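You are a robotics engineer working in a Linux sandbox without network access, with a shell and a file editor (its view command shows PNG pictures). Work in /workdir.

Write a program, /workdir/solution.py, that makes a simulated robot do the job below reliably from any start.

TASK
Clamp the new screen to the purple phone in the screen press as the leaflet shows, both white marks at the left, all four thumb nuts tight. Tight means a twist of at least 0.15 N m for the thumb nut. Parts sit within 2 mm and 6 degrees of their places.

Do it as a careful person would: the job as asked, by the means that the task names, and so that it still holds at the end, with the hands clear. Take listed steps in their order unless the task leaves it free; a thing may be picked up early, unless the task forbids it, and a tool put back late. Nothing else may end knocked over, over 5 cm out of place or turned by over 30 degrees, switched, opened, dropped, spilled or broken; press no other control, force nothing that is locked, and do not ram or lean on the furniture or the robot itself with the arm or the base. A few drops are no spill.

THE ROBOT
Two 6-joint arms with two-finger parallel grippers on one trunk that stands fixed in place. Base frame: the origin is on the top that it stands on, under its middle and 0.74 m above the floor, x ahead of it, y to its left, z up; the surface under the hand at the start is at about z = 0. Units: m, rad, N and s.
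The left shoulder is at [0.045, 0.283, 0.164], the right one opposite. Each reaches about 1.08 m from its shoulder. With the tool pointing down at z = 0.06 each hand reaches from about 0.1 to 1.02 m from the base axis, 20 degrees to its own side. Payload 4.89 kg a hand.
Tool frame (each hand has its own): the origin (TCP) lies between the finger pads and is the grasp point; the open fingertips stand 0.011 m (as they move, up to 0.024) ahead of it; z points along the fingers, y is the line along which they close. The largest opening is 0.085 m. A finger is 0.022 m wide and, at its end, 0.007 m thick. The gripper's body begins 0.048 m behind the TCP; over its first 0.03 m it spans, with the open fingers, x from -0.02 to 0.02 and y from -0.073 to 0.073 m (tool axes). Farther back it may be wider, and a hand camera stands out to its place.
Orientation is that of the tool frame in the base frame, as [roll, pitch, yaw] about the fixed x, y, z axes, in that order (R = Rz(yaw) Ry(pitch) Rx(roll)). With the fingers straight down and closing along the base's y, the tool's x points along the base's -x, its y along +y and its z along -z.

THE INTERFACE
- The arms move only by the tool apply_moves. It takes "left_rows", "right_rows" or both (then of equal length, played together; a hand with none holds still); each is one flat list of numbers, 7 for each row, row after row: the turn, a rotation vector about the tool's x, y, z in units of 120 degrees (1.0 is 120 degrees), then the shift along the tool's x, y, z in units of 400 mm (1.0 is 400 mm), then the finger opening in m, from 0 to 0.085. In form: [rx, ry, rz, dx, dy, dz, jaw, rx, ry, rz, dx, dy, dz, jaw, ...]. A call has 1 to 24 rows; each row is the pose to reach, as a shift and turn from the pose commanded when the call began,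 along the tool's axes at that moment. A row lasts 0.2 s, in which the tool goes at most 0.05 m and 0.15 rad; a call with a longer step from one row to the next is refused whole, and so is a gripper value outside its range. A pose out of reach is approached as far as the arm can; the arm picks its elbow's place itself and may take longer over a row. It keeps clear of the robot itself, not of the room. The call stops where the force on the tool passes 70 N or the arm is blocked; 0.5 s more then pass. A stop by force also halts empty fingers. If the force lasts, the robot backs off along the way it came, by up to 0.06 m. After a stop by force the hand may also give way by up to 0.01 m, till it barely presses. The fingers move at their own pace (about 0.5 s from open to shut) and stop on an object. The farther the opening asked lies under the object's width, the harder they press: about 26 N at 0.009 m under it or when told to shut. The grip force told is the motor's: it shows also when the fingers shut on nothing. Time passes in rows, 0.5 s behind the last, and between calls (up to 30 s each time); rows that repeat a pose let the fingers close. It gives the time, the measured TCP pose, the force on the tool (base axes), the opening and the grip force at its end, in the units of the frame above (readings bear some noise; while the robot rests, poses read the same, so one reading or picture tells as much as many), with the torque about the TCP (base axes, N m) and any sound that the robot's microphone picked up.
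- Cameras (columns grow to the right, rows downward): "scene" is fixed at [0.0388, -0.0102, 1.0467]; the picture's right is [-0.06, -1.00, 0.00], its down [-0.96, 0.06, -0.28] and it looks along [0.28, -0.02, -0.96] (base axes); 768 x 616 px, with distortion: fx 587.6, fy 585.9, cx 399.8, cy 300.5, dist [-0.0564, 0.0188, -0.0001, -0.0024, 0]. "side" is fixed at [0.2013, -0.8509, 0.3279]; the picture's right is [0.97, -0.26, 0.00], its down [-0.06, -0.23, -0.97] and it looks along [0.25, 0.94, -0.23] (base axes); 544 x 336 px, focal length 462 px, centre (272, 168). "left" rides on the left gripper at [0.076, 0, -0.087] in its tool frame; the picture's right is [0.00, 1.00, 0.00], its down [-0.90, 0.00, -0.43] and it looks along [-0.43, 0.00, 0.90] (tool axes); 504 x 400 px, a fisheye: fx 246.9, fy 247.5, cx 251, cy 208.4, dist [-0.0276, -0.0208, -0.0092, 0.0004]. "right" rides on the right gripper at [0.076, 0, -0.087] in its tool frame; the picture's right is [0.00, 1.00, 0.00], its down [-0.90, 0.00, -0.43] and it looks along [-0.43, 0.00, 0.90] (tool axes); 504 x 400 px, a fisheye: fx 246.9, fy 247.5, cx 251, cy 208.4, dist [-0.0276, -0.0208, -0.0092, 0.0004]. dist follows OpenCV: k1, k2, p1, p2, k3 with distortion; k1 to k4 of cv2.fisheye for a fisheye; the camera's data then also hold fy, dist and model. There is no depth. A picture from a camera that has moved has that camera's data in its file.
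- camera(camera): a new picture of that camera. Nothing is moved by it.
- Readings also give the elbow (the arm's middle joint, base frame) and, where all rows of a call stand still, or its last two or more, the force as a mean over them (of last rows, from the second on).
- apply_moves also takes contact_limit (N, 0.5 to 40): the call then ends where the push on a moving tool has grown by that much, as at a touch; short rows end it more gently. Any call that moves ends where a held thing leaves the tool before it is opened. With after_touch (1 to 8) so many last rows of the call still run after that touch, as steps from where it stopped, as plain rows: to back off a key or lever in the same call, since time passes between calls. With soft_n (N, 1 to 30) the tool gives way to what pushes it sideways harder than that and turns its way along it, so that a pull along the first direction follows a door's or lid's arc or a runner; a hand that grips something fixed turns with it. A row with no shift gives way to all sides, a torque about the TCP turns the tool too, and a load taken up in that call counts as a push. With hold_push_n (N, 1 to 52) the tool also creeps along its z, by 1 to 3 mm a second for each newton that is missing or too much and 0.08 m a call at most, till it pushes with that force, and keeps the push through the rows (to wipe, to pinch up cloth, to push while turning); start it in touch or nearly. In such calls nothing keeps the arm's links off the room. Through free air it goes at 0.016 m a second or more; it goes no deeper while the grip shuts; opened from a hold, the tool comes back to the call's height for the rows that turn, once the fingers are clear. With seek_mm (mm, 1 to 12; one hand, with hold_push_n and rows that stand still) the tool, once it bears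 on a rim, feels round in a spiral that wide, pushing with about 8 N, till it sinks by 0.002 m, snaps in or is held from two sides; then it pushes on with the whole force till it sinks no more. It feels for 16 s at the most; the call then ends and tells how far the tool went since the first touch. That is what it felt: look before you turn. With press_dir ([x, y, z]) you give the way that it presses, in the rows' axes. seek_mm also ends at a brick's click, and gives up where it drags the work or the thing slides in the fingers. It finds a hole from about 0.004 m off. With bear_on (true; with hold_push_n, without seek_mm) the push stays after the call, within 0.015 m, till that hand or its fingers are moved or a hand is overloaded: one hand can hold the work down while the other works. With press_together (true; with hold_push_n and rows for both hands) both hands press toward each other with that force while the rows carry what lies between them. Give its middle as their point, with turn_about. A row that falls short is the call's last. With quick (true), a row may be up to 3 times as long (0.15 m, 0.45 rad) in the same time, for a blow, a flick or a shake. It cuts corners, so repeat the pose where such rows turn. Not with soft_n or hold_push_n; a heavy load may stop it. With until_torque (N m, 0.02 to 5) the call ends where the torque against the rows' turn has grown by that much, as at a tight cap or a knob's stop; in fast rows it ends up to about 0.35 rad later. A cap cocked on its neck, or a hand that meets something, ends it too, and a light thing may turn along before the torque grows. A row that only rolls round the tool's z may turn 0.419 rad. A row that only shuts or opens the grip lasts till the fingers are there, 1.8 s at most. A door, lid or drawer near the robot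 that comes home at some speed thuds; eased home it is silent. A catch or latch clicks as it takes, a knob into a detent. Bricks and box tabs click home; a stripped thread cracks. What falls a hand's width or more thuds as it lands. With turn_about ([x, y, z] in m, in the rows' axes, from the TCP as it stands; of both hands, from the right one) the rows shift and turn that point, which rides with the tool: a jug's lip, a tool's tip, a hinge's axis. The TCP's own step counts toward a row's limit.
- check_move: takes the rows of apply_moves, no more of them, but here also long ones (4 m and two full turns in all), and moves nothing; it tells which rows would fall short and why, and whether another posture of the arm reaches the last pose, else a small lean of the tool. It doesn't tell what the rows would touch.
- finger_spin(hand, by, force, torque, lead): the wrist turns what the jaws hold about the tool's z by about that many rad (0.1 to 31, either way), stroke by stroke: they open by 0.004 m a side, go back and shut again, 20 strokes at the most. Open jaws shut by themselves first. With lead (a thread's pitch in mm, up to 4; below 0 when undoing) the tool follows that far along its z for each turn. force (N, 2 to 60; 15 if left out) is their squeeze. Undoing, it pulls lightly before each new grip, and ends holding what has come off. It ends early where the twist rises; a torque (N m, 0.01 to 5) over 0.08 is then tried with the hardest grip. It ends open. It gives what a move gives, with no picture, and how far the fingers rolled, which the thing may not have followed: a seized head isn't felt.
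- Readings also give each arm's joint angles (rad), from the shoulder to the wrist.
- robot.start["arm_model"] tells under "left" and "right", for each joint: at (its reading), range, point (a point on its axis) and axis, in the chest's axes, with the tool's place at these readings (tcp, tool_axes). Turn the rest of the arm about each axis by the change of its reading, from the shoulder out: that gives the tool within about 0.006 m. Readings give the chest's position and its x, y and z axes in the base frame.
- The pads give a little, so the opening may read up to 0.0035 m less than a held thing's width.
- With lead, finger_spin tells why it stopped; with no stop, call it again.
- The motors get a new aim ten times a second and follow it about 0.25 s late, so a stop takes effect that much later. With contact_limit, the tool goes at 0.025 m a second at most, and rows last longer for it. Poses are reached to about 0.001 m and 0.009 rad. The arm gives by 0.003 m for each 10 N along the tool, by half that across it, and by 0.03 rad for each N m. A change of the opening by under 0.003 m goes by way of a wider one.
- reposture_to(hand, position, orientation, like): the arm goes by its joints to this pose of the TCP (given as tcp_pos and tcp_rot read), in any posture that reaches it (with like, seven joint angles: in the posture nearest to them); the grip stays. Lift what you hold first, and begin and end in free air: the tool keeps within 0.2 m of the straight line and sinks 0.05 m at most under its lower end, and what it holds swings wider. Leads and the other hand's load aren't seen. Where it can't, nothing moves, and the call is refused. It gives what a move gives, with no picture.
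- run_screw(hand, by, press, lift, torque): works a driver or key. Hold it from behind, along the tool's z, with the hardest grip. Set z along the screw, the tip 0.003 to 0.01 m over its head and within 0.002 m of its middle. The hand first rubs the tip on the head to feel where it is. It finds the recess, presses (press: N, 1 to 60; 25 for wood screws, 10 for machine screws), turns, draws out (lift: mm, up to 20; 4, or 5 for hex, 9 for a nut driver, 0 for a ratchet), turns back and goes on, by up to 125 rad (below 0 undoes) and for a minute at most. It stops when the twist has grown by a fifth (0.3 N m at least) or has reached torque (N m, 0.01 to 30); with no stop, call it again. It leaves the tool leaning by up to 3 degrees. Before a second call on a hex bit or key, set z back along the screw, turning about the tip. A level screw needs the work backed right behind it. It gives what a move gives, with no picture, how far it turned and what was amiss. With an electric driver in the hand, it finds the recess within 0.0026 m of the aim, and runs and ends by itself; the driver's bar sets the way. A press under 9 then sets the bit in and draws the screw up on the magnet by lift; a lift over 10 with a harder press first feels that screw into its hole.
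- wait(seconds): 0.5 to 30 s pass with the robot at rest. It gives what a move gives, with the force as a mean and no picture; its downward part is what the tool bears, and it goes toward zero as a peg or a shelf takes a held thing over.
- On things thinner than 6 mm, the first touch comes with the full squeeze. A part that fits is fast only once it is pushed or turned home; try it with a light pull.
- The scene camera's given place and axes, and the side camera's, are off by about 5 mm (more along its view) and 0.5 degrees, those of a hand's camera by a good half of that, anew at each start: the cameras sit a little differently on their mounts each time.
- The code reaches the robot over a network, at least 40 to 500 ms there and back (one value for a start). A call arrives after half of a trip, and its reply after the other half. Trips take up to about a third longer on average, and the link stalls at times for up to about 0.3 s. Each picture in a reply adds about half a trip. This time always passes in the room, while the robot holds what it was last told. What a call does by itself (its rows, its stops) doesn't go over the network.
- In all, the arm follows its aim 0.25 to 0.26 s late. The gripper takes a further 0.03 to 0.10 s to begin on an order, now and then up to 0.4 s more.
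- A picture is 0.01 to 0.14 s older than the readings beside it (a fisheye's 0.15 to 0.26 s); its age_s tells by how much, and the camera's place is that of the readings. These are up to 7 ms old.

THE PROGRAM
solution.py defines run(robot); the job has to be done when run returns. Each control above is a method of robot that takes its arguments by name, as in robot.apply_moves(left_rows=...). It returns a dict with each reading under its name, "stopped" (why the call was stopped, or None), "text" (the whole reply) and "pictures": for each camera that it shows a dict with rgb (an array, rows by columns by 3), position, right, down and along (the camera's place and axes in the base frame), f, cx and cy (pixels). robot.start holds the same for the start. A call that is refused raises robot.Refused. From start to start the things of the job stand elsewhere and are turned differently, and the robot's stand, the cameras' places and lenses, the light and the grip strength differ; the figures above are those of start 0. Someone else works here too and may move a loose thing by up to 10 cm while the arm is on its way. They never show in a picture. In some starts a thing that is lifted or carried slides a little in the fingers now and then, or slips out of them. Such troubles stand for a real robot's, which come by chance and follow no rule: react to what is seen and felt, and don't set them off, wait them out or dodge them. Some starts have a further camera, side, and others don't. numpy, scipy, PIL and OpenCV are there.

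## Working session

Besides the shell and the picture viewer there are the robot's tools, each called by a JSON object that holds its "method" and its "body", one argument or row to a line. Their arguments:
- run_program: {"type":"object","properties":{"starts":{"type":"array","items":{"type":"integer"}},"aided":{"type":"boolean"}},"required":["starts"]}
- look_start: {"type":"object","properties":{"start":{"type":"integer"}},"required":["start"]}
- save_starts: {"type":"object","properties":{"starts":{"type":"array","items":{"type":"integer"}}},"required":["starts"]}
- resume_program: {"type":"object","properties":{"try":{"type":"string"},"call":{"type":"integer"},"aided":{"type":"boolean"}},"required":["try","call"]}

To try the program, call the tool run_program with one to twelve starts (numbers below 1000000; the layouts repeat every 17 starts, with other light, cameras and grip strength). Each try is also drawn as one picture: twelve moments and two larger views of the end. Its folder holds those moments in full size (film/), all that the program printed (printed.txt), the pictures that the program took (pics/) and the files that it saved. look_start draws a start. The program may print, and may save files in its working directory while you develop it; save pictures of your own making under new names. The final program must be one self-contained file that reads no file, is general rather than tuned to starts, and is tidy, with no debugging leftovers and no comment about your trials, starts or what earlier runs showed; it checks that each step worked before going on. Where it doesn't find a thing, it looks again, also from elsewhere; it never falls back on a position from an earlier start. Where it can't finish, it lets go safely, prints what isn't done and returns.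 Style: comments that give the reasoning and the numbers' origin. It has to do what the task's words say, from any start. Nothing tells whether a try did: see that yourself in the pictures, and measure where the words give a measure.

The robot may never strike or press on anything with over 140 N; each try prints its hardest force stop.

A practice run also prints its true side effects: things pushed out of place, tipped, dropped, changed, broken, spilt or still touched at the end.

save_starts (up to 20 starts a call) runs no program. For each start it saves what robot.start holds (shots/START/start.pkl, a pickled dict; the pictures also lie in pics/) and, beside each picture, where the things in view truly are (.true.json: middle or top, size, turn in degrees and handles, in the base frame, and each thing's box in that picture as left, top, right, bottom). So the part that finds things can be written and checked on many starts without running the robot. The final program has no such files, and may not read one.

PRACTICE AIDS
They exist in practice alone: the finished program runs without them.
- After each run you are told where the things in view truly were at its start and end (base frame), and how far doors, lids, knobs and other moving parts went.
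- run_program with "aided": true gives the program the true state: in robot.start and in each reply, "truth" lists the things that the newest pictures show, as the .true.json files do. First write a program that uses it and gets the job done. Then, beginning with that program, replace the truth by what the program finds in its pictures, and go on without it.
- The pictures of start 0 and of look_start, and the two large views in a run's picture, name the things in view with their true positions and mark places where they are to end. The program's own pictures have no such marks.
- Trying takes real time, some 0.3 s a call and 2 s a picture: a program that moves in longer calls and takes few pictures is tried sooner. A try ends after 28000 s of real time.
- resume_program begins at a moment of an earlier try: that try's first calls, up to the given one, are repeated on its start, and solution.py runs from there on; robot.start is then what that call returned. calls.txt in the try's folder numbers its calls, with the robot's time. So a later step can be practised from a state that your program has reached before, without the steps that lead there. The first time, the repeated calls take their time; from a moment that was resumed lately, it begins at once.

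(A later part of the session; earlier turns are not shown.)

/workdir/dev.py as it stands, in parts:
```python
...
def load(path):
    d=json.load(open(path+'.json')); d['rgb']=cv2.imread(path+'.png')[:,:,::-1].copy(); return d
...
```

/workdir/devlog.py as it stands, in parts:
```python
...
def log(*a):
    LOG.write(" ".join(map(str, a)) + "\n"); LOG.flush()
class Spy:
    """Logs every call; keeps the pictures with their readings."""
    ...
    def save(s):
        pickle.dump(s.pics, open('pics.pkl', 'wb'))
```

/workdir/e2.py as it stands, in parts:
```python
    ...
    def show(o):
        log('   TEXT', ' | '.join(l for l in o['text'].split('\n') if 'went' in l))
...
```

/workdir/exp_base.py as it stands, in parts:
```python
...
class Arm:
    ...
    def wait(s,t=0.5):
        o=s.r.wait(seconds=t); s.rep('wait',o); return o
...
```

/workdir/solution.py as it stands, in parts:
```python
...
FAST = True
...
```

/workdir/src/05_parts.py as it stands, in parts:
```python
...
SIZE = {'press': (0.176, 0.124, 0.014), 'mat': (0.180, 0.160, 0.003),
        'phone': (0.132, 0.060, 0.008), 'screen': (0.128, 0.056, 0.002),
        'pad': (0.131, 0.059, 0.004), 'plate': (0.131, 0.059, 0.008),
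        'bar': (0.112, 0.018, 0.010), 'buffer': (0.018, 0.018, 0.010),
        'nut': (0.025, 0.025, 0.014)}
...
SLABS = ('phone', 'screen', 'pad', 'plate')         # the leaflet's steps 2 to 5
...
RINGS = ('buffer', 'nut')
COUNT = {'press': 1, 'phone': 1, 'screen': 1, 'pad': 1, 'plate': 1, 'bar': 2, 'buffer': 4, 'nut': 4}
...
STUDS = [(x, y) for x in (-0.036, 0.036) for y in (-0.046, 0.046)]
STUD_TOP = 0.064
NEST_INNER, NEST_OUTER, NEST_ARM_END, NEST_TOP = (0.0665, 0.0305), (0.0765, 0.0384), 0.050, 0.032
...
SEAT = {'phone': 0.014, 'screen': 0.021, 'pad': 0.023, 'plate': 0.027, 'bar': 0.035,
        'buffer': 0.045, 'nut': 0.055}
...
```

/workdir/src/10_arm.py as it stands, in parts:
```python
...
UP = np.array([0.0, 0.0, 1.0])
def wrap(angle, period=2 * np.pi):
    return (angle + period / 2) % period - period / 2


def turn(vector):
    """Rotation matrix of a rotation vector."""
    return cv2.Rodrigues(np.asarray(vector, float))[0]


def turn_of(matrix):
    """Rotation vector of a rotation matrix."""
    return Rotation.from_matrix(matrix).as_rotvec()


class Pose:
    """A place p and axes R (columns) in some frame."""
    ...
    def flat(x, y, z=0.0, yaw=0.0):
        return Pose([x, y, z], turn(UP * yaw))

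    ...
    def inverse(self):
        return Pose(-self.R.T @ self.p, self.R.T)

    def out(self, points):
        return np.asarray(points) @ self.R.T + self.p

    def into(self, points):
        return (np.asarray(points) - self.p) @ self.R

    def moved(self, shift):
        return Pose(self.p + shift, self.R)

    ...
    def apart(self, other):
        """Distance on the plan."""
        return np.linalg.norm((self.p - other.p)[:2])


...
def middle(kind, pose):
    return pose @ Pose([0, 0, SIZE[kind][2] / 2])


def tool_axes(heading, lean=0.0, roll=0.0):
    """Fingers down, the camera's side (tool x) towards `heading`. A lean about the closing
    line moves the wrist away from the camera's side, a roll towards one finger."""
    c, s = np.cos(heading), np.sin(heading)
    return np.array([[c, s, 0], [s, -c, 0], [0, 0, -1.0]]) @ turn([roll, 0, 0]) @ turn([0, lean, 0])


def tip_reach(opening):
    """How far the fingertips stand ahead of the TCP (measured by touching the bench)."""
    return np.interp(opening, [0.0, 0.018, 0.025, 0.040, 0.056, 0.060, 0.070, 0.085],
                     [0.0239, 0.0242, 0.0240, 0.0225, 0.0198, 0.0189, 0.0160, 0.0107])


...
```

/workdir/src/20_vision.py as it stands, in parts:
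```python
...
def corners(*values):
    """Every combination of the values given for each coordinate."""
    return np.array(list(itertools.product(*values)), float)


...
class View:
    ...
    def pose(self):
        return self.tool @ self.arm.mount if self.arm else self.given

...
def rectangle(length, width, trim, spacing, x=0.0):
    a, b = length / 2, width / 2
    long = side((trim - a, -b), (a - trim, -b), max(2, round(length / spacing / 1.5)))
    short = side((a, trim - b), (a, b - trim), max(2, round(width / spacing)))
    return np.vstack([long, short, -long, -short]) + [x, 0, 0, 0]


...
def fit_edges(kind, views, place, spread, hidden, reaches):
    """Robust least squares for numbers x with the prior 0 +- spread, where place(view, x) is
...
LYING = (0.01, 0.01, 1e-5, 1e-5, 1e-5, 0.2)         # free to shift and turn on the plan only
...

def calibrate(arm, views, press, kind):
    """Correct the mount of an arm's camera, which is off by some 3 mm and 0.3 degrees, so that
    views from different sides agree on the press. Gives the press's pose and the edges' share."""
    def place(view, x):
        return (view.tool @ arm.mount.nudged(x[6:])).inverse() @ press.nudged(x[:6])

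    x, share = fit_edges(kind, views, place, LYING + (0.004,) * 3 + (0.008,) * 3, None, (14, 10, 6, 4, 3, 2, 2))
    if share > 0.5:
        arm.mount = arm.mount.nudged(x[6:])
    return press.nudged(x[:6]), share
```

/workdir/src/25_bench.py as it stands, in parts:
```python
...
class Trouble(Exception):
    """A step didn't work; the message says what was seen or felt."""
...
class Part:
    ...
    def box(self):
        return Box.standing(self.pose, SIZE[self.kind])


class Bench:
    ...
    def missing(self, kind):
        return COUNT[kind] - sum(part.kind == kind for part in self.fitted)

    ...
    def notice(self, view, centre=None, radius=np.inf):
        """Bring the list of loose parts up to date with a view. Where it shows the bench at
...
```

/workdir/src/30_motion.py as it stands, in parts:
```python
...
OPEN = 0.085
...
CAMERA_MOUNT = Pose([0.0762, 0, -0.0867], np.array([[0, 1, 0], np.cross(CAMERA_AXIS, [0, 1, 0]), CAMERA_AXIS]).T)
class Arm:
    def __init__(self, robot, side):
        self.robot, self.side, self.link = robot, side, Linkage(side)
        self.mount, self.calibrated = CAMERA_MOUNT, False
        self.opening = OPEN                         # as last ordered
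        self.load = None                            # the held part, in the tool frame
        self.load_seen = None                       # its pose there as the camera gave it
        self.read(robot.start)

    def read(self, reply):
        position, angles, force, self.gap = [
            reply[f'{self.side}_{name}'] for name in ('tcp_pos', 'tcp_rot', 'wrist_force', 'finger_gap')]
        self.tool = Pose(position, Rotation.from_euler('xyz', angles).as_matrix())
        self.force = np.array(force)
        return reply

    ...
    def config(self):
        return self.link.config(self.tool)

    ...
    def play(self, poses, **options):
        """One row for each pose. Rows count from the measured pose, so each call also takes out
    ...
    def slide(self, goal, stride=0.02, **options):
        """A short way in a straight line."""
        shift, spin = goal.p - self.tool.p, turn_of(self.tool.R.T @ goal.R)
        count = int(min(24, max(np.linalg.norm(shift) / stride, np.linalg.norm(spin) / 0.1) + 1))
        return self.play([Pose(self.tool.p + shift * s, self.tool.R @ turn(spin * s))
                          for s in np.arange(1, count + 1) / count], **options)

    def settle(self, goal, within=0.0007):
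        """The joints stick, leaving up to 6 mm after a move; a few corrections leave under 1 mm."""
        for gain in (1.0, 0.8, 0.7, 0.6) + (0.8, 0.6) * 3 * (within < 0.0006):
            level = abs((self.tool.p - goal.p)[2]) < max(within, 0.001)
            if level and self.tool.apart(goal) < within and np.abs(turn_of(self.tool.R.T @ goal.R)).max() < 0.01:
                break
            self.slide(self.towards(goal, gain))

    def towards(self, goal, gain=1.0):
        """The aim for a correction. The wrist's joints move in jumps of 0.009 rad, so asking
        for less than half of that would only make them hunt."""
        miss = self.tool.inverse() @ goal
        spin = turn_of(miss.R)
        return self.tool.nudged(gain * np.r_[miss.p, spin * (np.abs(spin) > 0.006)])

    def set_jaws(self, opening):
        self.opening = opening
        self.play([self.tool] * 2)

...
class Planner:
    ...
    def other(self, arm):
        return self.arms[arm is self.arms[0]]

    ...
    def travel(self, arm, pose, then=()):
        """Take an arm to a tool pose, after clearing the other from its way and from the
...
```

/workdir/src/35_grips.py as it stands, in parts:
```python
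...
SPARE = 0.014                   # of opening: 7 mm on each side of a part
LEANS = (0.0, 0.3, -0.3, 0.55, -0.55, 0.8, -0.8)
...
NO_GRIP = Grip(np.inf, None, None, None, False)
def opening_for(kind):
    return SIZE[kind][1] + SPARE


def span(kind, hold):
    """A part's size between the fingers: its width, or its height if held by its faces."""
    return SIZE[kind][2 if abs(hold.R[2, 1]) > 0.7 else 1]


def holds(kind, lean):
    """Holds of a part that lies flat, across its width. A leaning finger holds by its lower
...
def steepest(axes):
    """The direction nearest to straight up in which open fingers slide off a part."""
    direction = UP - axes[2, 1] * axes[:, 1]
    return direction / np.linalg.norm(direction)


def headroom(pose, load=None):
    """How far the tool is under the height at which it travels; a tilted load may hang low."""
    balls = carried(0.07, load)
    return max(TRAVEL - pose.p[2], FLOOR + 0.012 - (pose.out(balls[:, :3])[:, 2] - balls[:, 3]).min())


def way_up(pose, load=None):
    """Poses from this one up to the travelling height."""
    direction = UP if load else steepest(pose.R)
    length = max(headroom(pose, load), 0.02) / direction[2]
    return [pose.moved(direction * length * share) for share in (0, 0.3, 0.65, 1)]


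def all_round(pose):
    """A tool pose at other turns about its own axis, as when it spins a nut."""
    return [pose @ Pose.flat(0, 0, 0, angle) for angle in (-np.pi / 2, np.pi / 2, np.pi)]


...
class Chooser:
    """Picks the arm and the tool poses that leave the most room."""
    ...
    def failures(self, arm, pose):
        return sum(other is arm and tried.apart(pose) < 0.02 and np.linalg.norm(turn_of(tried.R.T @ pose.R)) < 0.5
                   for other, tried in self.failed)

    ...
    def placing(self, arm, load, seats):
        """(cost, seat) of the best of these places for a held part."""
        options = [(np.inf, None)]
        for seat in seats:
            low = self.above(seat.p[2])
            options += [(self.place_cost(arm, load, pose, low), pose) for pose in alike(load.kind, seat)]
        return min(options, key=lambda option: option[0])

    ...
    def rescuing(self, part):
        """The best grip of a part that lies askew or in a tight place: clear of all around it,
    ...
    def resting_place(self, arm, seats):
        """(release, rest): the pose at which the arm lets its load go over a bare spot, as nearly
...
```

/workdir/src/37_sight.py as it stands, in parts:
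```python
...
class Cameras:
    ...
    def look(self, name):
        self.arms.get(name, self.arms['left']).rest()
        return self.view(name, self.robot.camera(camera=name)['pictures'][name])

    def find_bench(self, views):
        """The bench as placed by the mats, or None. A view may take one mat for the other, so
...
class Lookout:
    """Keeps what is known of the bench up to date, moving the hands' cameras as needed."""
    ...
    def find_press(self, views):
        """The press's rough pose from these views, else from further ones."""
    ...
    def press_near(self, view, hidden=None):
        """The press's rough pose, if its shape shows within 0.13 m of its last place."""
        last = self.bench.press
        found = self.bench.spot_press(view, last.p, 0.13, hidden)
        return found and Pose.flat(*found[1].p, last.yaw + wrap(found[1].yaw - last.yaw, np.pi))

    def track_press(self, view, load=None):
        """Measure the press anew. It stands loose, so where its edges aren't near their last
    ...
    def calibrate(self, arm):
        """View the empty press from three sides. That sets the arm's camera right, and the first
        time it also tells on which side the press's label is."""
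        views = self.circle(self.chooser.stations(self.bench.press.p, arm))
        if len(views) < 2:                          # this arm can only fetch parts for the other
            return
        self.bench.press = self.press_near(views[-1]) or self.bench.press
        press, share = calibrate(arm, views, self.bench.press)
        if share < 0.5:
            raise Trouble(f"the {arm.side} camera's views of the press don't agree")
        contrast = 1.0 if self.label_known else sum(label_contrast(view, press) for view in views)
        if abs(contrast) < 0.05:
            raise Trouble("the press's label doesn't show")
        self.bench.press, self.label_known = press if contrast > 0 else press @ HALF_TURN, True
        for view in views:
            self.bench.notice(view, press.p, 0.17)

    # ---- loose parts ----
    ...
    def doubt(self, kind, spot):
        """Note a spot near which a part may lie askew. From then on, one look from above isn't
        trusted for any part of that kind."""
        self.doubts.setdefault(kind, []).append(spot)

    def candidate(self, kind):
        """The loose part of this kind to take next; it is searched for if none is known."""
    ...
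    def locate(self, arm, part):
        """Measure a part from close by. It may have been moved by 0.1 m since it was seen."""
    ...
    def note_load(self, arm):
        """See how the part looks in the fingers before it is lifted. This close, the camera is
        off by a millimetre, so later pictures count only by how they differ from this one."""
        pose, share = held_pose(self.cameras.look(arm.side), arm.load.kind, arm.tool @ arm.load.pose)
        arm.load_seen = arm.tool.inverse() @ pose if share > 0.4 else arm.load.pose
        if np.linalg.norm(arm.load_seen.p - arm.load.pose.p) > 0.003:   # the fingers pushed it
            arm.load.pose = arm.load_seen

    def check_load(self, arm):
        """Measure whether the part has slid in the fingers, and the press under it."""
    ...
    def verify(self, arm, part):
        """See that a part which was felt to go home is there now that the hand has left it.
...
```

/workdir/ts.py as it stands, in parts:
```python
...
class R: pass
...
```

```bash
cd /workdir && python3 - <<'EOF'
def sub(f, a, b, n=1):
    s = open(f).read(); assert s.count(a) >= 1, (f, a); s = s.replace(a, b) if n == 0 else s.replace(a, b, n); open(f, 'w').write(s)
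sub('src/37_sight.py', """        self.bench.press = self.press_near(views[-1]) or self.bench.press
""", """        for view in views:
            self.bench.press = self.press_near(view) or self.bench.press
""")
sub('src/20_vision.py', "def calibrate(arm, views, press, kind):", "def calibrate(arm, views, press):")
sub('src/20_vision.py', "x, share = fit_edges(kind, views, place, LYING + (0.004,)", "x, share = fit_edges('press', views, place, LYING + (0.004,)")
sub('src/30_motion.py', "        self.mount, self.calibrated = CAMERA_MOUNT, False\n", "        self.mount = CAMERA_MOUNT\n")
EOF
cat > src/40_job.py <<'EOF'


# --------------------------------------------------------------------------------------
# The job
# --------------------------------------------------------------------------------------
FACING = -np.pi / 2             # the press's yaw with its label towards the robot
ORDER = SLABS + ('bar',) + RINGS
PITCH = 1.0                     # mm, of the 6 mm studs
RUN_DOWN = 26.0                 # rad: 4.1 mm of the 5.4 mm from a thread's start to the buffer
# N m. The stages end half as high again as the 0.15 asked. The fingers may slip on a nut at
# that twist, so the test whether it still turns is made a little lower.
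STAGES, PROOF = (0.07, 0.14, 0.22), 0.19
FAST_ANGLE = 0.8                # rad: the fingers give this much on a nut that doesn't turn
TRIES = 8
# Pushes (N) that count as a touch. Parts that fit the nest closely rub on it with 4 N.
TOUCH = {'phone': 9, 'screen': 4, 'pad': 9, 'plate': 9, 'bar': 6, 'buffer': 6, 'nut': 4}
# Heights over the seat that count as home where that is more than 2 mm. The fingertips meet
# the phone before the screen does; a nut drops 3.5 mm over the stud's end before its thread bites.
HOME = {'screen': 0.005, 'nut': 0.0078}


class Job:
    def __init__(self, robot):
        self.robot = robot
        self.arms = [Arm(robot, 'left'), Arm(robot, 'right')]
        self.cameras = Cameras(robot, self.arms)
        self.bench = self.planner = self.chooser = self.lookout = None
        self.tight = False

    def survey(self):
        """Find the bench, the press and what parts show. Where the start's pictures don't do,
        the hands draw up and back, which frees the fixed camera's view and widens their own."""
        views = {name: self.cameras.view(name, self.robot.start['pictures'][name]) for name in self.cameras.names}
        self.bench = self.cameras.find_bench(views)
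        for _ in range(2):
            if self.bench is None:
                for arm in self.arms:
                    arm.slide(arm.tool.moved(0.05 * UP + 0.15 * (arm.link.base - arm.tool.p) * [1, 1, 0]))
                views = {name: self.cameras.look(name) for name in self.cameras.names}
                self.bench = self.cameras.find_bench(views)
        if self.bench is None:
            raise Trouble("the mats can't be found")
        self.planner = Planner(self.bench, self.arms)
        self.chooser = Chooser(self.bench, self.planner)
        self.lookout = Lookout(self.cameras, self.chooser)
        self.lookout.find_press(views.values())
        for view in views.values():
            self.bench.notice(view)

    def persist(self, step, *arguments):
        """Do a step; after trouble, get clear and try again."""
        for attempt in range(TRIES):
            try:
                if attempt:
                    self.recover()
                return step(*arguments)
            except (Trouble, self.robot.Refused) as trouble:
                print(f'Trouble: {trouble}')
        raise Trouble(f'{TRIES} tries failed')

    @staticmethod
    def rise(arm):
        if headroom(arm.tool, arm.load) > 0.005:
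            top = way_up(arm.tool, arm.load)[-1]
            line = top.p - arm.tool.p
            arm.slide(arm.tool.moved(0.012 * line / line[2]), 0.004)    # slowly past the walls and studs
            arm.slide(top)

    def let_go(self, arm):
        load, arm.load = arm.load, None
        arm.set_jaws(span(load.kind, load.pose.inverse()) + SPARE)
        self.rise(arm)

    def recover(self):
        """Leave both hands empty at travelling height."""
        for arm in self.arms:
            if arm.load and not arm.holding:        # the call ended where the part fell
                self.lookout.last_seen[arm.load.kind] = arm.tool.p
                self.lookout.doubt(arm.load.kind, arm.tool.p)
                arm.load = None
            elif not arm.load and arm.gap > arm.opening + 0.003:    # shut on something
                arm.set_jaws(min(OPEN, arm.gap + SPARE))
            self.rise(arm)
            if arm.load:
                self.set_down(arm)

    # ---- the press ----
    def face_press(self):
        """Turn the press if its label doesn't face the robot: the leaflet's left and the robot's
        left are then the same."""
        if not self.lookout.label_known:
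            raise Trouble('no camera gets near enough to the press')
        centre = self.bench.press.p
        for _ in range(4):
            angle = wrap(FACING - self.bench.press.yaw)
            if abs(angle) < np.pi / 4:
                return
            self.turn_press(centre, angle if abs(angle) < 1.8 else angle / 2)
        raise Trouble("the press doesn't turn")

    def turn_press(self, centre, angle):
        """Hold one end of the nest and turn the press flat on the bench (lifted, it would sag in
        the fingers), round a point near `centre` where its corners pass the things beside it."""
        def swing(pivot, hold):
            press = self.bench.press
            return [Pose.flat(*pivot, press.yaw + angle * share) @ hold for share in np.linspace(0, 1, 19)]

        rim = np.c_[rectangle(*SIZE['press'][:2], 0.002, 0.012)[:, :2], np.zeros(40)]
        beside = self.bench.mats + [part.box for part in self.bench.loose]

        def squeeze(pivot):
            swept = np.vstack([pose.out(rim) for pose in swing(pivot, Pose([0, 0, 0.001]))])
            return 0.1 * np.linalg.norm(pivot - centre) - min(0.012, *(box.distance(swept).min() for box in beside))

        pivot = min(centre + corners(*[np.linspace(-0.024, 0.024, 7)] * 2, [0]), key=squeeze)
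        # The nest's end is 0.077 m across; at this height the tips stay 2 mm over the base.
        ends = [Pose([x, 0, 0.0325], tool_axes(heading)) for x in (-0.0635, 0.0635) for heading in (0, np.pi)]

        def awkward(option):
            arm, hold = option
            poses = [self.bench.press @ hold] + swing(pivot, hold)
            rolls = np.array([arm.link.config(pose)[5] for pose in poses])
            unwinds = np.abs(np.diff(rolls)).max() > 1
            cost = self.planner.cost(arm, poses + way_up(poses[0]), OPEN) + self.chooser.failures(arm, poses[0])
            return np.inf if unwinds else cost

        arm, hold = min(itertools.product(self.arms, ends), key=awkward)
        if np.isinf(awkward((arm, hold))):
            raise Trouble('no arm can turn the press')
        arm.opening = OPEN
        self.planner.travel(arm, way_up(self.bench.press @ hold)[-1], swing(pivot, hold)[::6])
        self.lookout.track_press(self.cameras.look(arm.side))
        self.go_down(arm, self.bench.press @ hold, 0.02)
        arm.set_jaws(0.0)
        if abs(arm.gap - 2 * NEST_OUTER[1]) > 0.004:
            raise Trouble('the fingers missed the nest')
        poses = swing(pivot, hold)
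        stopped = arm.slide(poses[0], 0.005) or arm.play(poses[1:])
        turned = arm.tool @ hold.inverse()
        self.bench.press = Pose.flat(*turned.p[:2], 0, turned.yaw)
        arm.set_jaws(OPEN)
        self.rise(arm)
        self.lookout.track_press(self.cameras.look(arm.side))
        if stopped:
            raise Trouble(f'turning the press was stopped ({stopped})')

    # ---- taking a part ----
    def go_down(self, arm, goal, height):
        """Bring the open fingers down round something, aiming anew at that height over the goal."""
        before = goal.moved(height * steepest(goal.R))
        touched = arm.slide(before, 0.005, contact_limit=6)
        if not touched:
            arm.settle(before, 0.0015)
            touched = arm.slide(goal, 0.004, contact_limit=6)
        if (arm.tool.p - goal.p)[2] > 0.004:
            self.chooser.failed.append((arm, goal))
            raise Trouble('the fingers met something on their way down' if touched else 'the arm fell short')
        if not touched:
            arm.settle(goal, 0.0008)

    def reach_for(self, kind):
        """Bring a hand over a part of this kind. Gives the part and a grip, once the part has
        been examined, or measured from about where that grip begins."""
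        part, seen_by = self.lookout.candidate(kind), None
        for _ in range(5):
            self.lookout.last_seen[kind] = part.pose.p
            grip = NO_GRIP if part.askew else self.chooser.picking(part, self.seats(kind))
            if grip is NO_GRIP and part.examined:
                grip = self.chooser.rescuing(part)
            if grip is NO_GRIP:
                self.lookout.doubt(kind, part.pose.p)
                raise Trouble(f'no arm can grip the {kind}')
            arm, way = grip.arm, way_up(part.pose @ grip.hold)
            sure = part.examined or arm is seen_by and np.linalg.norm(way[-1].p - arm.tool.p) < 0.03
            arm.opening = grip.opening
            self.planner.travel(arm, way[-1], way)
            if sure:
                return part, grip
            part, seen_by = self.lookout.locate(arm, part), arm
        raise Trouble(f'the {kind} keeps changing its place')

    def pick(self, part, grip):
        arm, kind, goal = grip.arm, part.kind, part.pose @ grip.hold
        try:
            self.go_down(arm, goal, max(SIZE[kind][2], 0.016 * part.askew) + 0.004)
            arm.set_jaws(0.0)
            # An askew part may shift between the fingers; it will be looked at again anyway.
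            if not arm.holding or not part.askew and not -0.004 < arm.gap - SIZE[kind][1] < 0.0025:
                self.chooser.failed.append((arm, goal))
                gap = arm.gap
                arm.set_jaws(grip.opening)
                raise Trouble(f'the fingers shut to {gap:.4f} m, which is not the width of the {kind}')
        except Trouble:
            self.lookout.doubt(kind, part.pose.p)
            raise
        # The pads centre and square the part; along and into them it stays where it lay.
        axes = grip.hold.R.T @ turn(UP * np.arctan2(-grip.hold.R[0, 1], grip.hold.R[1, 1]) * (kind in RINGS))
        centre = Pose(arm.tool.into(middle(kind, part.pose).p) * [1, 0, 1], axes)
        arm.load = Part(kind, centre @ Pose([0, 0, -SIZE[kind][2] / 2]))
        self.bench.loose = [other for other in self.bench.loose if other.pose.apart(part.pose) > 0.01]
        if grip.direct:
            self.lookout.note_load(arm)
        # A wedged part must not take the press with it, which weighs 7.7 N.
        if part.askew and arm.slide(arm.tool.moved(0.04 * UP), 0.004, soft_n=3, contact_limit=6):
            self.chooser.failed.append((arm, goal))
            self.lookout.doubt(kind, part.pose.p)
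            self.let_go(arm)
            raise Trouble(f'the {kind} is wedged')
        self.rise(arm)

    # ---- putting it down ----
    def seats(self, kind):
        return [self.bench.press @ seat for seat in self.bench.seats(kind)]

    def carry(self, arm, seat, spins=False):
        way = way_up(seat @ arm.load.pose.inverse(), arm.load)
        self.planner.travel(arm, way[-1], way + all_round(way[0]) * spins)

    @staticmethod
    def hover(arm, seat, height, within):
        """Hold the load still at this height over a seat."""
        goal = seat.moved(height * UP) @ arm.load.pose.inverse()
        if arm.slide(goal, 0.01, contact_limit=6):
            raise Trouble(f'the {arm.load.kind} met something on its way down')
        arm.settle(goal, within)

    @staticmethod
    def lower(arm, seat):
        """Go down till the load touches or is 1.5 mm under its seat, giving way to what pushes
        it sideways. Gives the height over the seat at which it ends."""
        goal = seat @ arm.load.pose.inverse()
        arm.slide(arm.towards(goal.moved(-0.0015 * UP)), 0.001, soft_n=1.5, contact_limit=TOUCH[arm.load.kind])
        return (arm.tool.p - goal.p)[2]

    @staticmethod
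    def feel(arm, seat):
        """Let the load, which rests on a rim or a stud's end, feel round for its way in."""
        arm.play([arm.tool] * 3, hold_push_n=10, seek_mm=4, press_dir=(-arm.tool.R[2]).tolist())
        return ((arm.tool @ arm.load.pose).p - seat.p)[2]

    def set_down(self, arm):
        """Lay the load on a bare spot, to be taken anew from there."""
        kind = arm.load.kind
        release, rest = self.chooser.resting_place(arm, self.seats(kind))
        if release is None:
            raise Trouble(f'no place to set the {kind} down')
        self.carry(arm, release)
        arm.slide(release.moved(-0.001 * UP) @ arm.load.pose.inverse(), 0.005, contact_limit=3)
        self.let_go(arm)
        self.bench.loose.append(Part(kind, rest, 2.0))
        if kind in self.lookout.doubts:
            self.lookout.doubt(kind, rest.p)

    def insert(self, arm, seat):
        """Put the load into the nest or over the studs; `seat` is in the press's frame."""
        kind = arm.load.kind
        entry, home = NEST_TOP if kind in SLABS else STUD_TOP, HOME.get(kind, 0.002)
        for _ in range(3):
            for height in sorted({STUD_TOP, entry}, reverse=True):
                self.hover(arm, self.bench.press @ seat, height + 0.008 - SEAT[kind], 0.003)
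                self.lookout.check_load(arm)
            goal = self.bench.press @ seat
            self.hover(arm, goal, entry + 0.003 - SEAT[kind], 0.0007)
            height = self.lower(arm, goal)
            if height < home and kind == 'screen':  # nothing guides it, and its recess leaves 0.7 mm
                self.hover(arm, goal, height + 0.0008, 0.0004)
            if height < home or kind != 'screen' and self.feel(arm, goal) < home:
                return
        raise Trouble(f"the {kind} doesn't go into its place")

    def fit(self, kind):
        """Fetch the next part of this kind and put it in its place. One that lies upside down
        takes two moves to be righted."""
        if not self.bench.missing(kind):
            return
        for _ in range(6):
            part, grip = self.reach_for(kind)
            self.pick(part, grip)
            arm = grip.arm
            goal = self.chooser.placing(arm, arm.load, self.seats(kind))[1] if grip.direct else None
            if goal is not None:
                break
            self.set_down(arm)
        else:
            raise Trouble(f"the {kind} can't be brought to the press")
        part = Part(kind, self.bench.press.inverse() @ goal)
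        self.carry(arm, goal, kind == 'nut')
        self.insert(arm, part.pose)
        self.bench.fitted.append(part)
        if kind == 'nut':
            self.run_down(arm)
        else:
            self.let_go(arm)
        self.lookout.verify(arm, part)

    def stand_over(self, kind, seat):
        """Bring the handier arm over a fitted part, and see that it is there. Gives the arm, an
        upright hold and the part's pose as seen."""
        while self.bench.missing(kind):
            self.fit(kind)
        part = min((part for part in self.bench.fitted if part.kind == kind), key=lambda part: part.pose.apart(seat))
        ways = [(arm, hold, way_up(self.bench.press @ seat @ hold)) for arm in self.arms for hold in holds(kind, 0.0)]
        arm, hold, way = min(ways, key=lambda option: self.planner.cost(option[0], option[2], opening_for(kind)))
        arm.opening = opening_for(kind)
        self.planner.travel(arm, way[-1], way + all_round(way[0]) * (kind == 'nut'))
        return arm, hold, self.lookout.verify(arm, part)

    def centre_screen(self):
        """The screen may have come to lie on the phone's rim, up to 2.5 mm off. Then the shut
        fingertips slide it home, overshooting by what the arm gives."""
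        seat = Pose.flat(*self.bench.fitted[0].pose.p[:2], SEAT['screen'])
        for allowed in (0.0013, 0.0013, 0.0016, 0.002):
            arm, hold, seen = self.stand_over('screen', seat)
            distance = seen.apart(seat)
            if distance < allowed:
                return
            arm.set_jaws(0.0)
            # It is pushed by its marked half, since the mark is what was measured.
            touch = self.bench.press @ seen @ Pose([-0.012, 0, SIZE['screen'][2] + tip_reach(0)], hold.R)
            arm.slide(touch.moved(-0.002 * UP), 0.004, contact_limit=3)
            shift = self.bench.press.R @ (seat.p - seen.p) * [1, 1, 0] * (1 + 0.0006 / distance)
            arm.slide(arm.tool.moved(shift), 0.0005, hold_push_n=4)
            self.rise(arm)
        raise Trouble("the screen doesn't stay in the middle")

    # ---- the nuts ----
    def spin(self, arm, angle, torque):
        """Turn the nut between the fingers clockwise by this angle, or till it takes this twist.
        Gives how far the fingers went, and whether the twist was reached."""
        arm.load, arm.opening, total = None, opening_for('nut'), 0.0
        for _ in range(3):                          # a call lasts for about three turns
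            reply = arm.read(self.robot.finger_spin(hand=arm.side, by=angle - total, torque=torque, lead=PITCH))
            total, why = total + reply['fingers rolled'], reply['stopped']
            if why or total > angle - 1:
                break
        if why and 'twist' not in why and 'too hard' not in why:
            raise Trouble(f'turning a nut was stopped ({why})')
        return total, bool(why)

    def run_down(self, arm):
        """Spin a nut down to just over its buffer. Tightened alone, it would lever the bar's
        other end up so far that no nut could be started there."""
        self.spin(arm, RUN_DOWN, STAGES[0])
        self.rise(arm)

    def tighten(self, seat, torque):
        """Twist a nut to the torque. Gives the angle that this took."""
        arm, hold, _ = self.stand_over('nut', seat)
        self.go_down(arm, self.bench.press @ seat.moved(0.0005 * UP) @ hold, 0.016)
        angle, resisted = self.spin(arm, 18, torque)
        self.rise(arm)
        if not resisted:
            raise Trouble('a nut turns without getting tight')
        return angle

    def tighten_all(self):
        """Crosswise and by stages, so that the screen is pressed evenly. Tightening one nut
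        eases others, so up to three more rounds follow, till none of them turns any more."""
        seats = [Pose.flat(*STUDS[k], SEAT['nut']) for k in (0, 3, 1, 2)]
        for torque in STAGES + (PROOF,) * 3:
            angles = [self.persist(self.tighten, seat, torque) for seat in seats]
            if torque == PROOF and max(angles) < FAST_ANGLE:
                break
        self.tight = True

    def withdraw(self):
        """End with both hands empty and well over the bench. A part that can't be taken to a
        bare spot is set down straight below."""
        try:
            if self.lookout:
                self.recover()
        except (Trouble, self.robot.Refused) as trouble:
            print(f'Trouble: {trouble}')
        for arm in self.arms:
            held, arm.load = arm.load, None
            if held:
                arm.slide(Pose(arm.tool.p * [1, 1, 0], arm.tool.R), 0.005, contact_limit=4)
                arm.set_jaws(opening_for(held.kind))
            self.rise(arm)
            if arm.tool.p[2] < 0.2:
                arm.slide(arm.tool.moved(0.06 * UP), contact_limit=10)

    def undone(self):
        left = [f'fit the {kind} ({self.bench.missing(kind) if self.bench else COUNT[kind]} to go)'
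                for kind in ORDER if not self.bench or self.bench.missing(kind)]
        return left + ['tighten the nuts'] * (not self.tight)

    def work(self):
        self.survey()
        for arm in self.arms:
            self.persist(self.lookout.calibrate, arm)
        self.persist(self.face_press)
        for kind in ORDER:
            while self.bench.missing(kind):
                self.persist(self.fit, kind)
            if kind == 'screen':
                self.persist(self.centre_screen)
        self.tighten_all()
EOF
cat > devrun.py <<'EOF'


import builtins, traceback
NAMES = {'screen press': 'press', 'screenless phone': 'phone', 'new screen': 'screen', 'silicone pad': 'pad', 'pressure plate': 'plate', 'clamp bar': 'bar', 'rubber buffer': 'buffer', 'thumb nut': 'nut'}
SPY = None
def print(*a):
    log('PRINT', *a); builtins.print(*a)
def fmt(p): return f'{np.round(p.p * 1000, 1).tolist()} {np.degrees(p.yaw):.1f} tilt {np.degrees(np.arccos(np.clip(p.R[2, 2], -1, 1))):.1f}'
def true(kind, p):
    c = [t for t in (SPY.truth or []) if NAMES.get(t['name']) == kind]
    if not c: return ''
    t = min(c, key=lambda t: np.hypot(*(t['centre'][:2] - p.p[:2])))
    q = np.r_[t['centre'][:2], t['foot_top_z'][0]] - p.p if kind == 'press' else t['centre'] - middle(kind, p).p
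    return f"| true {np.round(q * 1000, 1).tolist()} yaw {t['yaw']} tilt {t['tilt']}"
_measure = measure
QUIET = [0]
def measure(views, kind, guess, spread=LYING, hidden=None, reaches=(8, 5, 3, 2, 2)):
    r = _measure(views, kind, guess, spread, hidden, reaches); d = guess.inverse() @ r[0]
    if not QUIET[0]: log(f'  measure {kind} {spread[0]} d={np.round(d.p * 1000, 1).tolist()} {np.round(turn_of(d.R) * 1000).tolist()} share {r[1]:.2f} at {fmt(r[0])}', true('screen' if kind == 'screen mark' else kind.split()[-1], r[0]))
    return r
_pin = pin_down
def pin_down(kind, views, rough, ground):
    QUIET[0] = 1; r = _pin(kind, views, rough, ground); QUIET[0] = 0
    log(f'  pin {kind} g={ground:.3f} {fmt(r[0])} share {r[1]:.2f} steady {r[2]}', true(kind, r[0])); return r
_search = search
def search(kind, views, centre, radius):
    r = _search(kind, views, centre, radius); log(f'  search {kind} {np.round(centre[:2] * 1000)}', ' '.join(f'{np.round(middle(kind, p).p * 1000).astype(int).tolist()}{f:.2f}' for f, p in r[:6])); return r
_label = label_contrast
def label_contrast(view, press):
    r = _label(view, press); log(f'  label {r:.3f}'); return r
def traced(cls, name, show=lambda s, a, r: '', before=False):
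    f = getattr(cls, name); static = isinstance(cls.__dict__[name], staticmethod)
    def g(s, *a, **k):
        if before: log(f'== {name}', show(s, a, None))
        t = time.process_time(); r = f(*a, **k) if static else f(s, *a, **k)
        if not before: log(f'  {name} ({time.process_time() - t:.1f}s)', show(s, a, r))
        return r
    setattr(cls, name, g)
traced(Job, 'fit', lambda s, a, r: a[0], True); traced(Job, 'recover', before=True); traced(Job, 'set_down', before=True); traced(Job, 'turn_press', lambda s, a, r: a[1], True); traced(Job, 'tighten', lambda s, a, r: f'{a[0].p[:2]} {a[1]}', True)
traced(Job, 'lower', lambda s, a, r: f'{r * 1000:.1f} miss {np.round(a[1].into((a[0].tool @ a[0].load.pose).p) * 1000, 1).tolist()}')
traced(Job, 'feel', lambda s, a, r: f'{r * 1000:.1f} miss {np.round(a[1].into((a[0].tool @ a[0].load.pose).p) * 1000, 1).tolist()}')
traced(Job, 'spin', lambda s, a, r: f'{a[1:]} -> {r[0]:.2f} {r[1]}')
traced(Lookout, 'seated', lambda s, a, r: f'{a[1].kind} {np.round((r[0].p - a[1].pose.p) * 1000, 1).tolist()} share {r[1]:.2f}' + ' multi' * (len(a[0]) > 1))
traced(Lookout, 'examine', lambda s, a, r: f'{a[0]} ' + (f'{fmt(r.pose)} askew {r.askew} {true(r.kind, r.pose)}' if r else 'none'))
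traced(Bench, 'notice', lambda s, a, r: ' '.join(f'{p.kind}{np.round(p.pose.p[:2] * 1000).astype(int).tolist()}{p.score:.2f}' for p in s.loose if len(a) < 2 or a[1] is None or np.hypot(*(p.pose.p - a[1])[:2]) < 0.15))
def gfmt(part, r):
    if r.arm is None: return 'none'
    g = part.pose @ r.hold; u = g.R[2]
    return f'{part.kind} {r.cost:.2f} {r.arm.side} lean {np.arctan2(u[0], -u[2]):.2f} roll {-np.arcsin(u[1]):.2f} open {r.opening:.3f} at {np.round(g.into(middle(part.kind, part.pose).p) * 1000, 1)} direct {r.direct}'
_picking = Chooser.picking
def picking(s, part, seats, leans=LEANS):
    t = time.process_time(); r = _picking(s, part, seats, leans)
    if len(leans) > 1: log(f'  picking ({time.process_time() - t:.1f}s)', gfmt(part, r))
    return r
Chooser.picking = picking
traced(Chooser, 'rescuing', lambda s, a, r: gfmt(a[0], r))
traced(Chooser, 'resting_place', lambda s, a, r: f'{fmt(r[0])} rest {fmt(r[1])}' if r[0] else 'none')
_cal = calibrate
def calibrate(arm, views, press):
    r = _cal(arm, views, press); d = CAMERA_MOUNT.inverse() @ arm.mount
    log(f'  CALIB {arm.side} {len(views)} share {r[1]:.2f} {fmt(r[0])} mount {np.round(d.p * 1000, 1)} {np.round(turn_of(d.R) * 1000, 1)}', true('press', r[0])); MOUNTS[arm.side] = (arm.mount.p, arm.mount.R); return r
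MOUNTS = {}
if FAST:
    Job.run_down = lambda s, arm: s.let_go(arm)
    Job.tighten_all = lambda s: None
_run = run
def run(robot):
    global SPY
    SPY = Spy(robot); t0 = time.time()
    try:
        _run(SPY)
    except Exception:
        log(traceback.format_exc()); raise
    finally:
        log('END real', time.time() - t0, 'cpu', time.process_time())
        try:
            robot.wait(seconds=0.5); T = robot.camera(camera='scene').get('truth') or []
            log('FINAL', [(NAMES[t['name']], t['centre'], t['yaw'], t['tilt']) for t in T if t['name'] in NAMES])
        except Exception as e: log('FINAL?', e)
        SPY.save(); pickle.dump(MOUNTS, open('mounts.pkl', 'wb'))
EOF
./build.sh final; ls ts.py tp.py; cat tp.py | head -80
```

```text
2180 solution.py
tp.py
ts.py
# planner test with true places and a kinematic stand-in for the robot
from ts import *
exec(open('src/35_grips.py').read())
np.set_printoptions(precision=2,suppress=True,linewidth=200)
LEAF={0:(.519,-.038),1:(.532,.042),2:(.553,-.04),3:(.545,0),4:(.55,-.003),5:(.503,.027),6:(.545,-.009),7:(.532,.057),8:(.546,0),9:(.55,0),10:(.554,.021),11:(.512,.059),12:(.541,0),13:(.535,.013),14:(.532,.03),15:(.543,0),16:(.5,.069)}
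def fake(arm,poses,**k): arm.tool=poses[-1]; arm.rows+=len(poses); arm.calls+=1
Arm.play=fake
for L in map(int,sys.argv[1:]):
    r=R(); r.start=pickle.load(open(f'shots/{L}/start.pkl','rb')); arms=[Arm(r,h) for h in ('left','right')]; o=OFF[L]
    for a in arms: a.rows=a.calls=0
    b=Bench(Pose.flat(0.335+o[0],o[1]),Pose.flat(LEAF[L][0]+o[0],LEAF[L][1]+o[1])); T=truths(L)
    b.press=[p for k,p in T if k=='press'][0]
    if abs(wrap(b.press.yaw+np.pi/2))>0.7: b.press=Pose.flat(*b.press.p,-np.pi/2)
    b.loose=[Part(k,p) for k,p in T if k not in('press','leaflet')]
    pl=Planner(b,arms); ch=Chooser(b,pl); out=f'L{L}: '; t0=time.time()
    for kind in SLABS+('bar',)+RINGS:
        local=[Pose.flat(0,0,SEAT[kind])] if kind in SLABS else [Pose.flat(x,0,SEAT[kind],np.pi/2) for x in (-.036,.036)] if kind=='bar' else [Pose.flat(x,y,SEAT[kind]) for x,y in STUDS]
        queue=[p for p in b.loose if p.kind==kind][:COUNT[kind]]
        while queue:
            part=queue.pop(0); seats=[b.press@s for s in local]
            try:
                c,arm,hold,direct=ch.picking(part,seats,arms)
                if arm is None: out+=f'\n  !!{kind}{part.pose.p} NO GRIP\n'; continue
                g=part.pose@hold; lean=np.arccos(min(1,-g.R[2,2]))
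                out+=f"{kind[:2]}:{arm.side[0]}{c:.1f}"+(f'/{lean:.2f}' if lean>0.01 else '')+(f'@{hold.p[0]:.3f}' if kind=='bar' and abs(hold.p[0])>.02 else '')+('' if direct else '>')+' '
                arm.opening=opening_for(kind); pl.travel(arm,way_out(g)[-1],way_out(g)); arm.load=Part(kind,hold.inverse()); arm.gap=SIZE[kind][1]; b.loose.remove(part)
                seat=ch.placing(arm,arm.load,seats)[1] if direct else ch.resting_place(arm,seats)
                if seat is None: out+='\n  !!NO SPOT\n'; arm.load=None; continue
                w=way_up(seat@hold,UP); pl.travel(arm,w[-1],w); arm.load=None
                if direct: k=int(np.argmin([s.apart(seat) for s in seats])); b.fitted.append(Part(kind,local.pop(k)))
                else: p=Part(kind,seat); b.loose.append(p); queue.insert(0,p); out+=f'{seat.p[:2]}'
            except Trouble as e: out+=f'\n  !!{e}\n'; arm.load=None
    print(out,f'| rows {sum(a.rows for a in arms)} calls {sum(a.calls for a in arms)} {time.time()-t0:.0f}s',flush=True)
```

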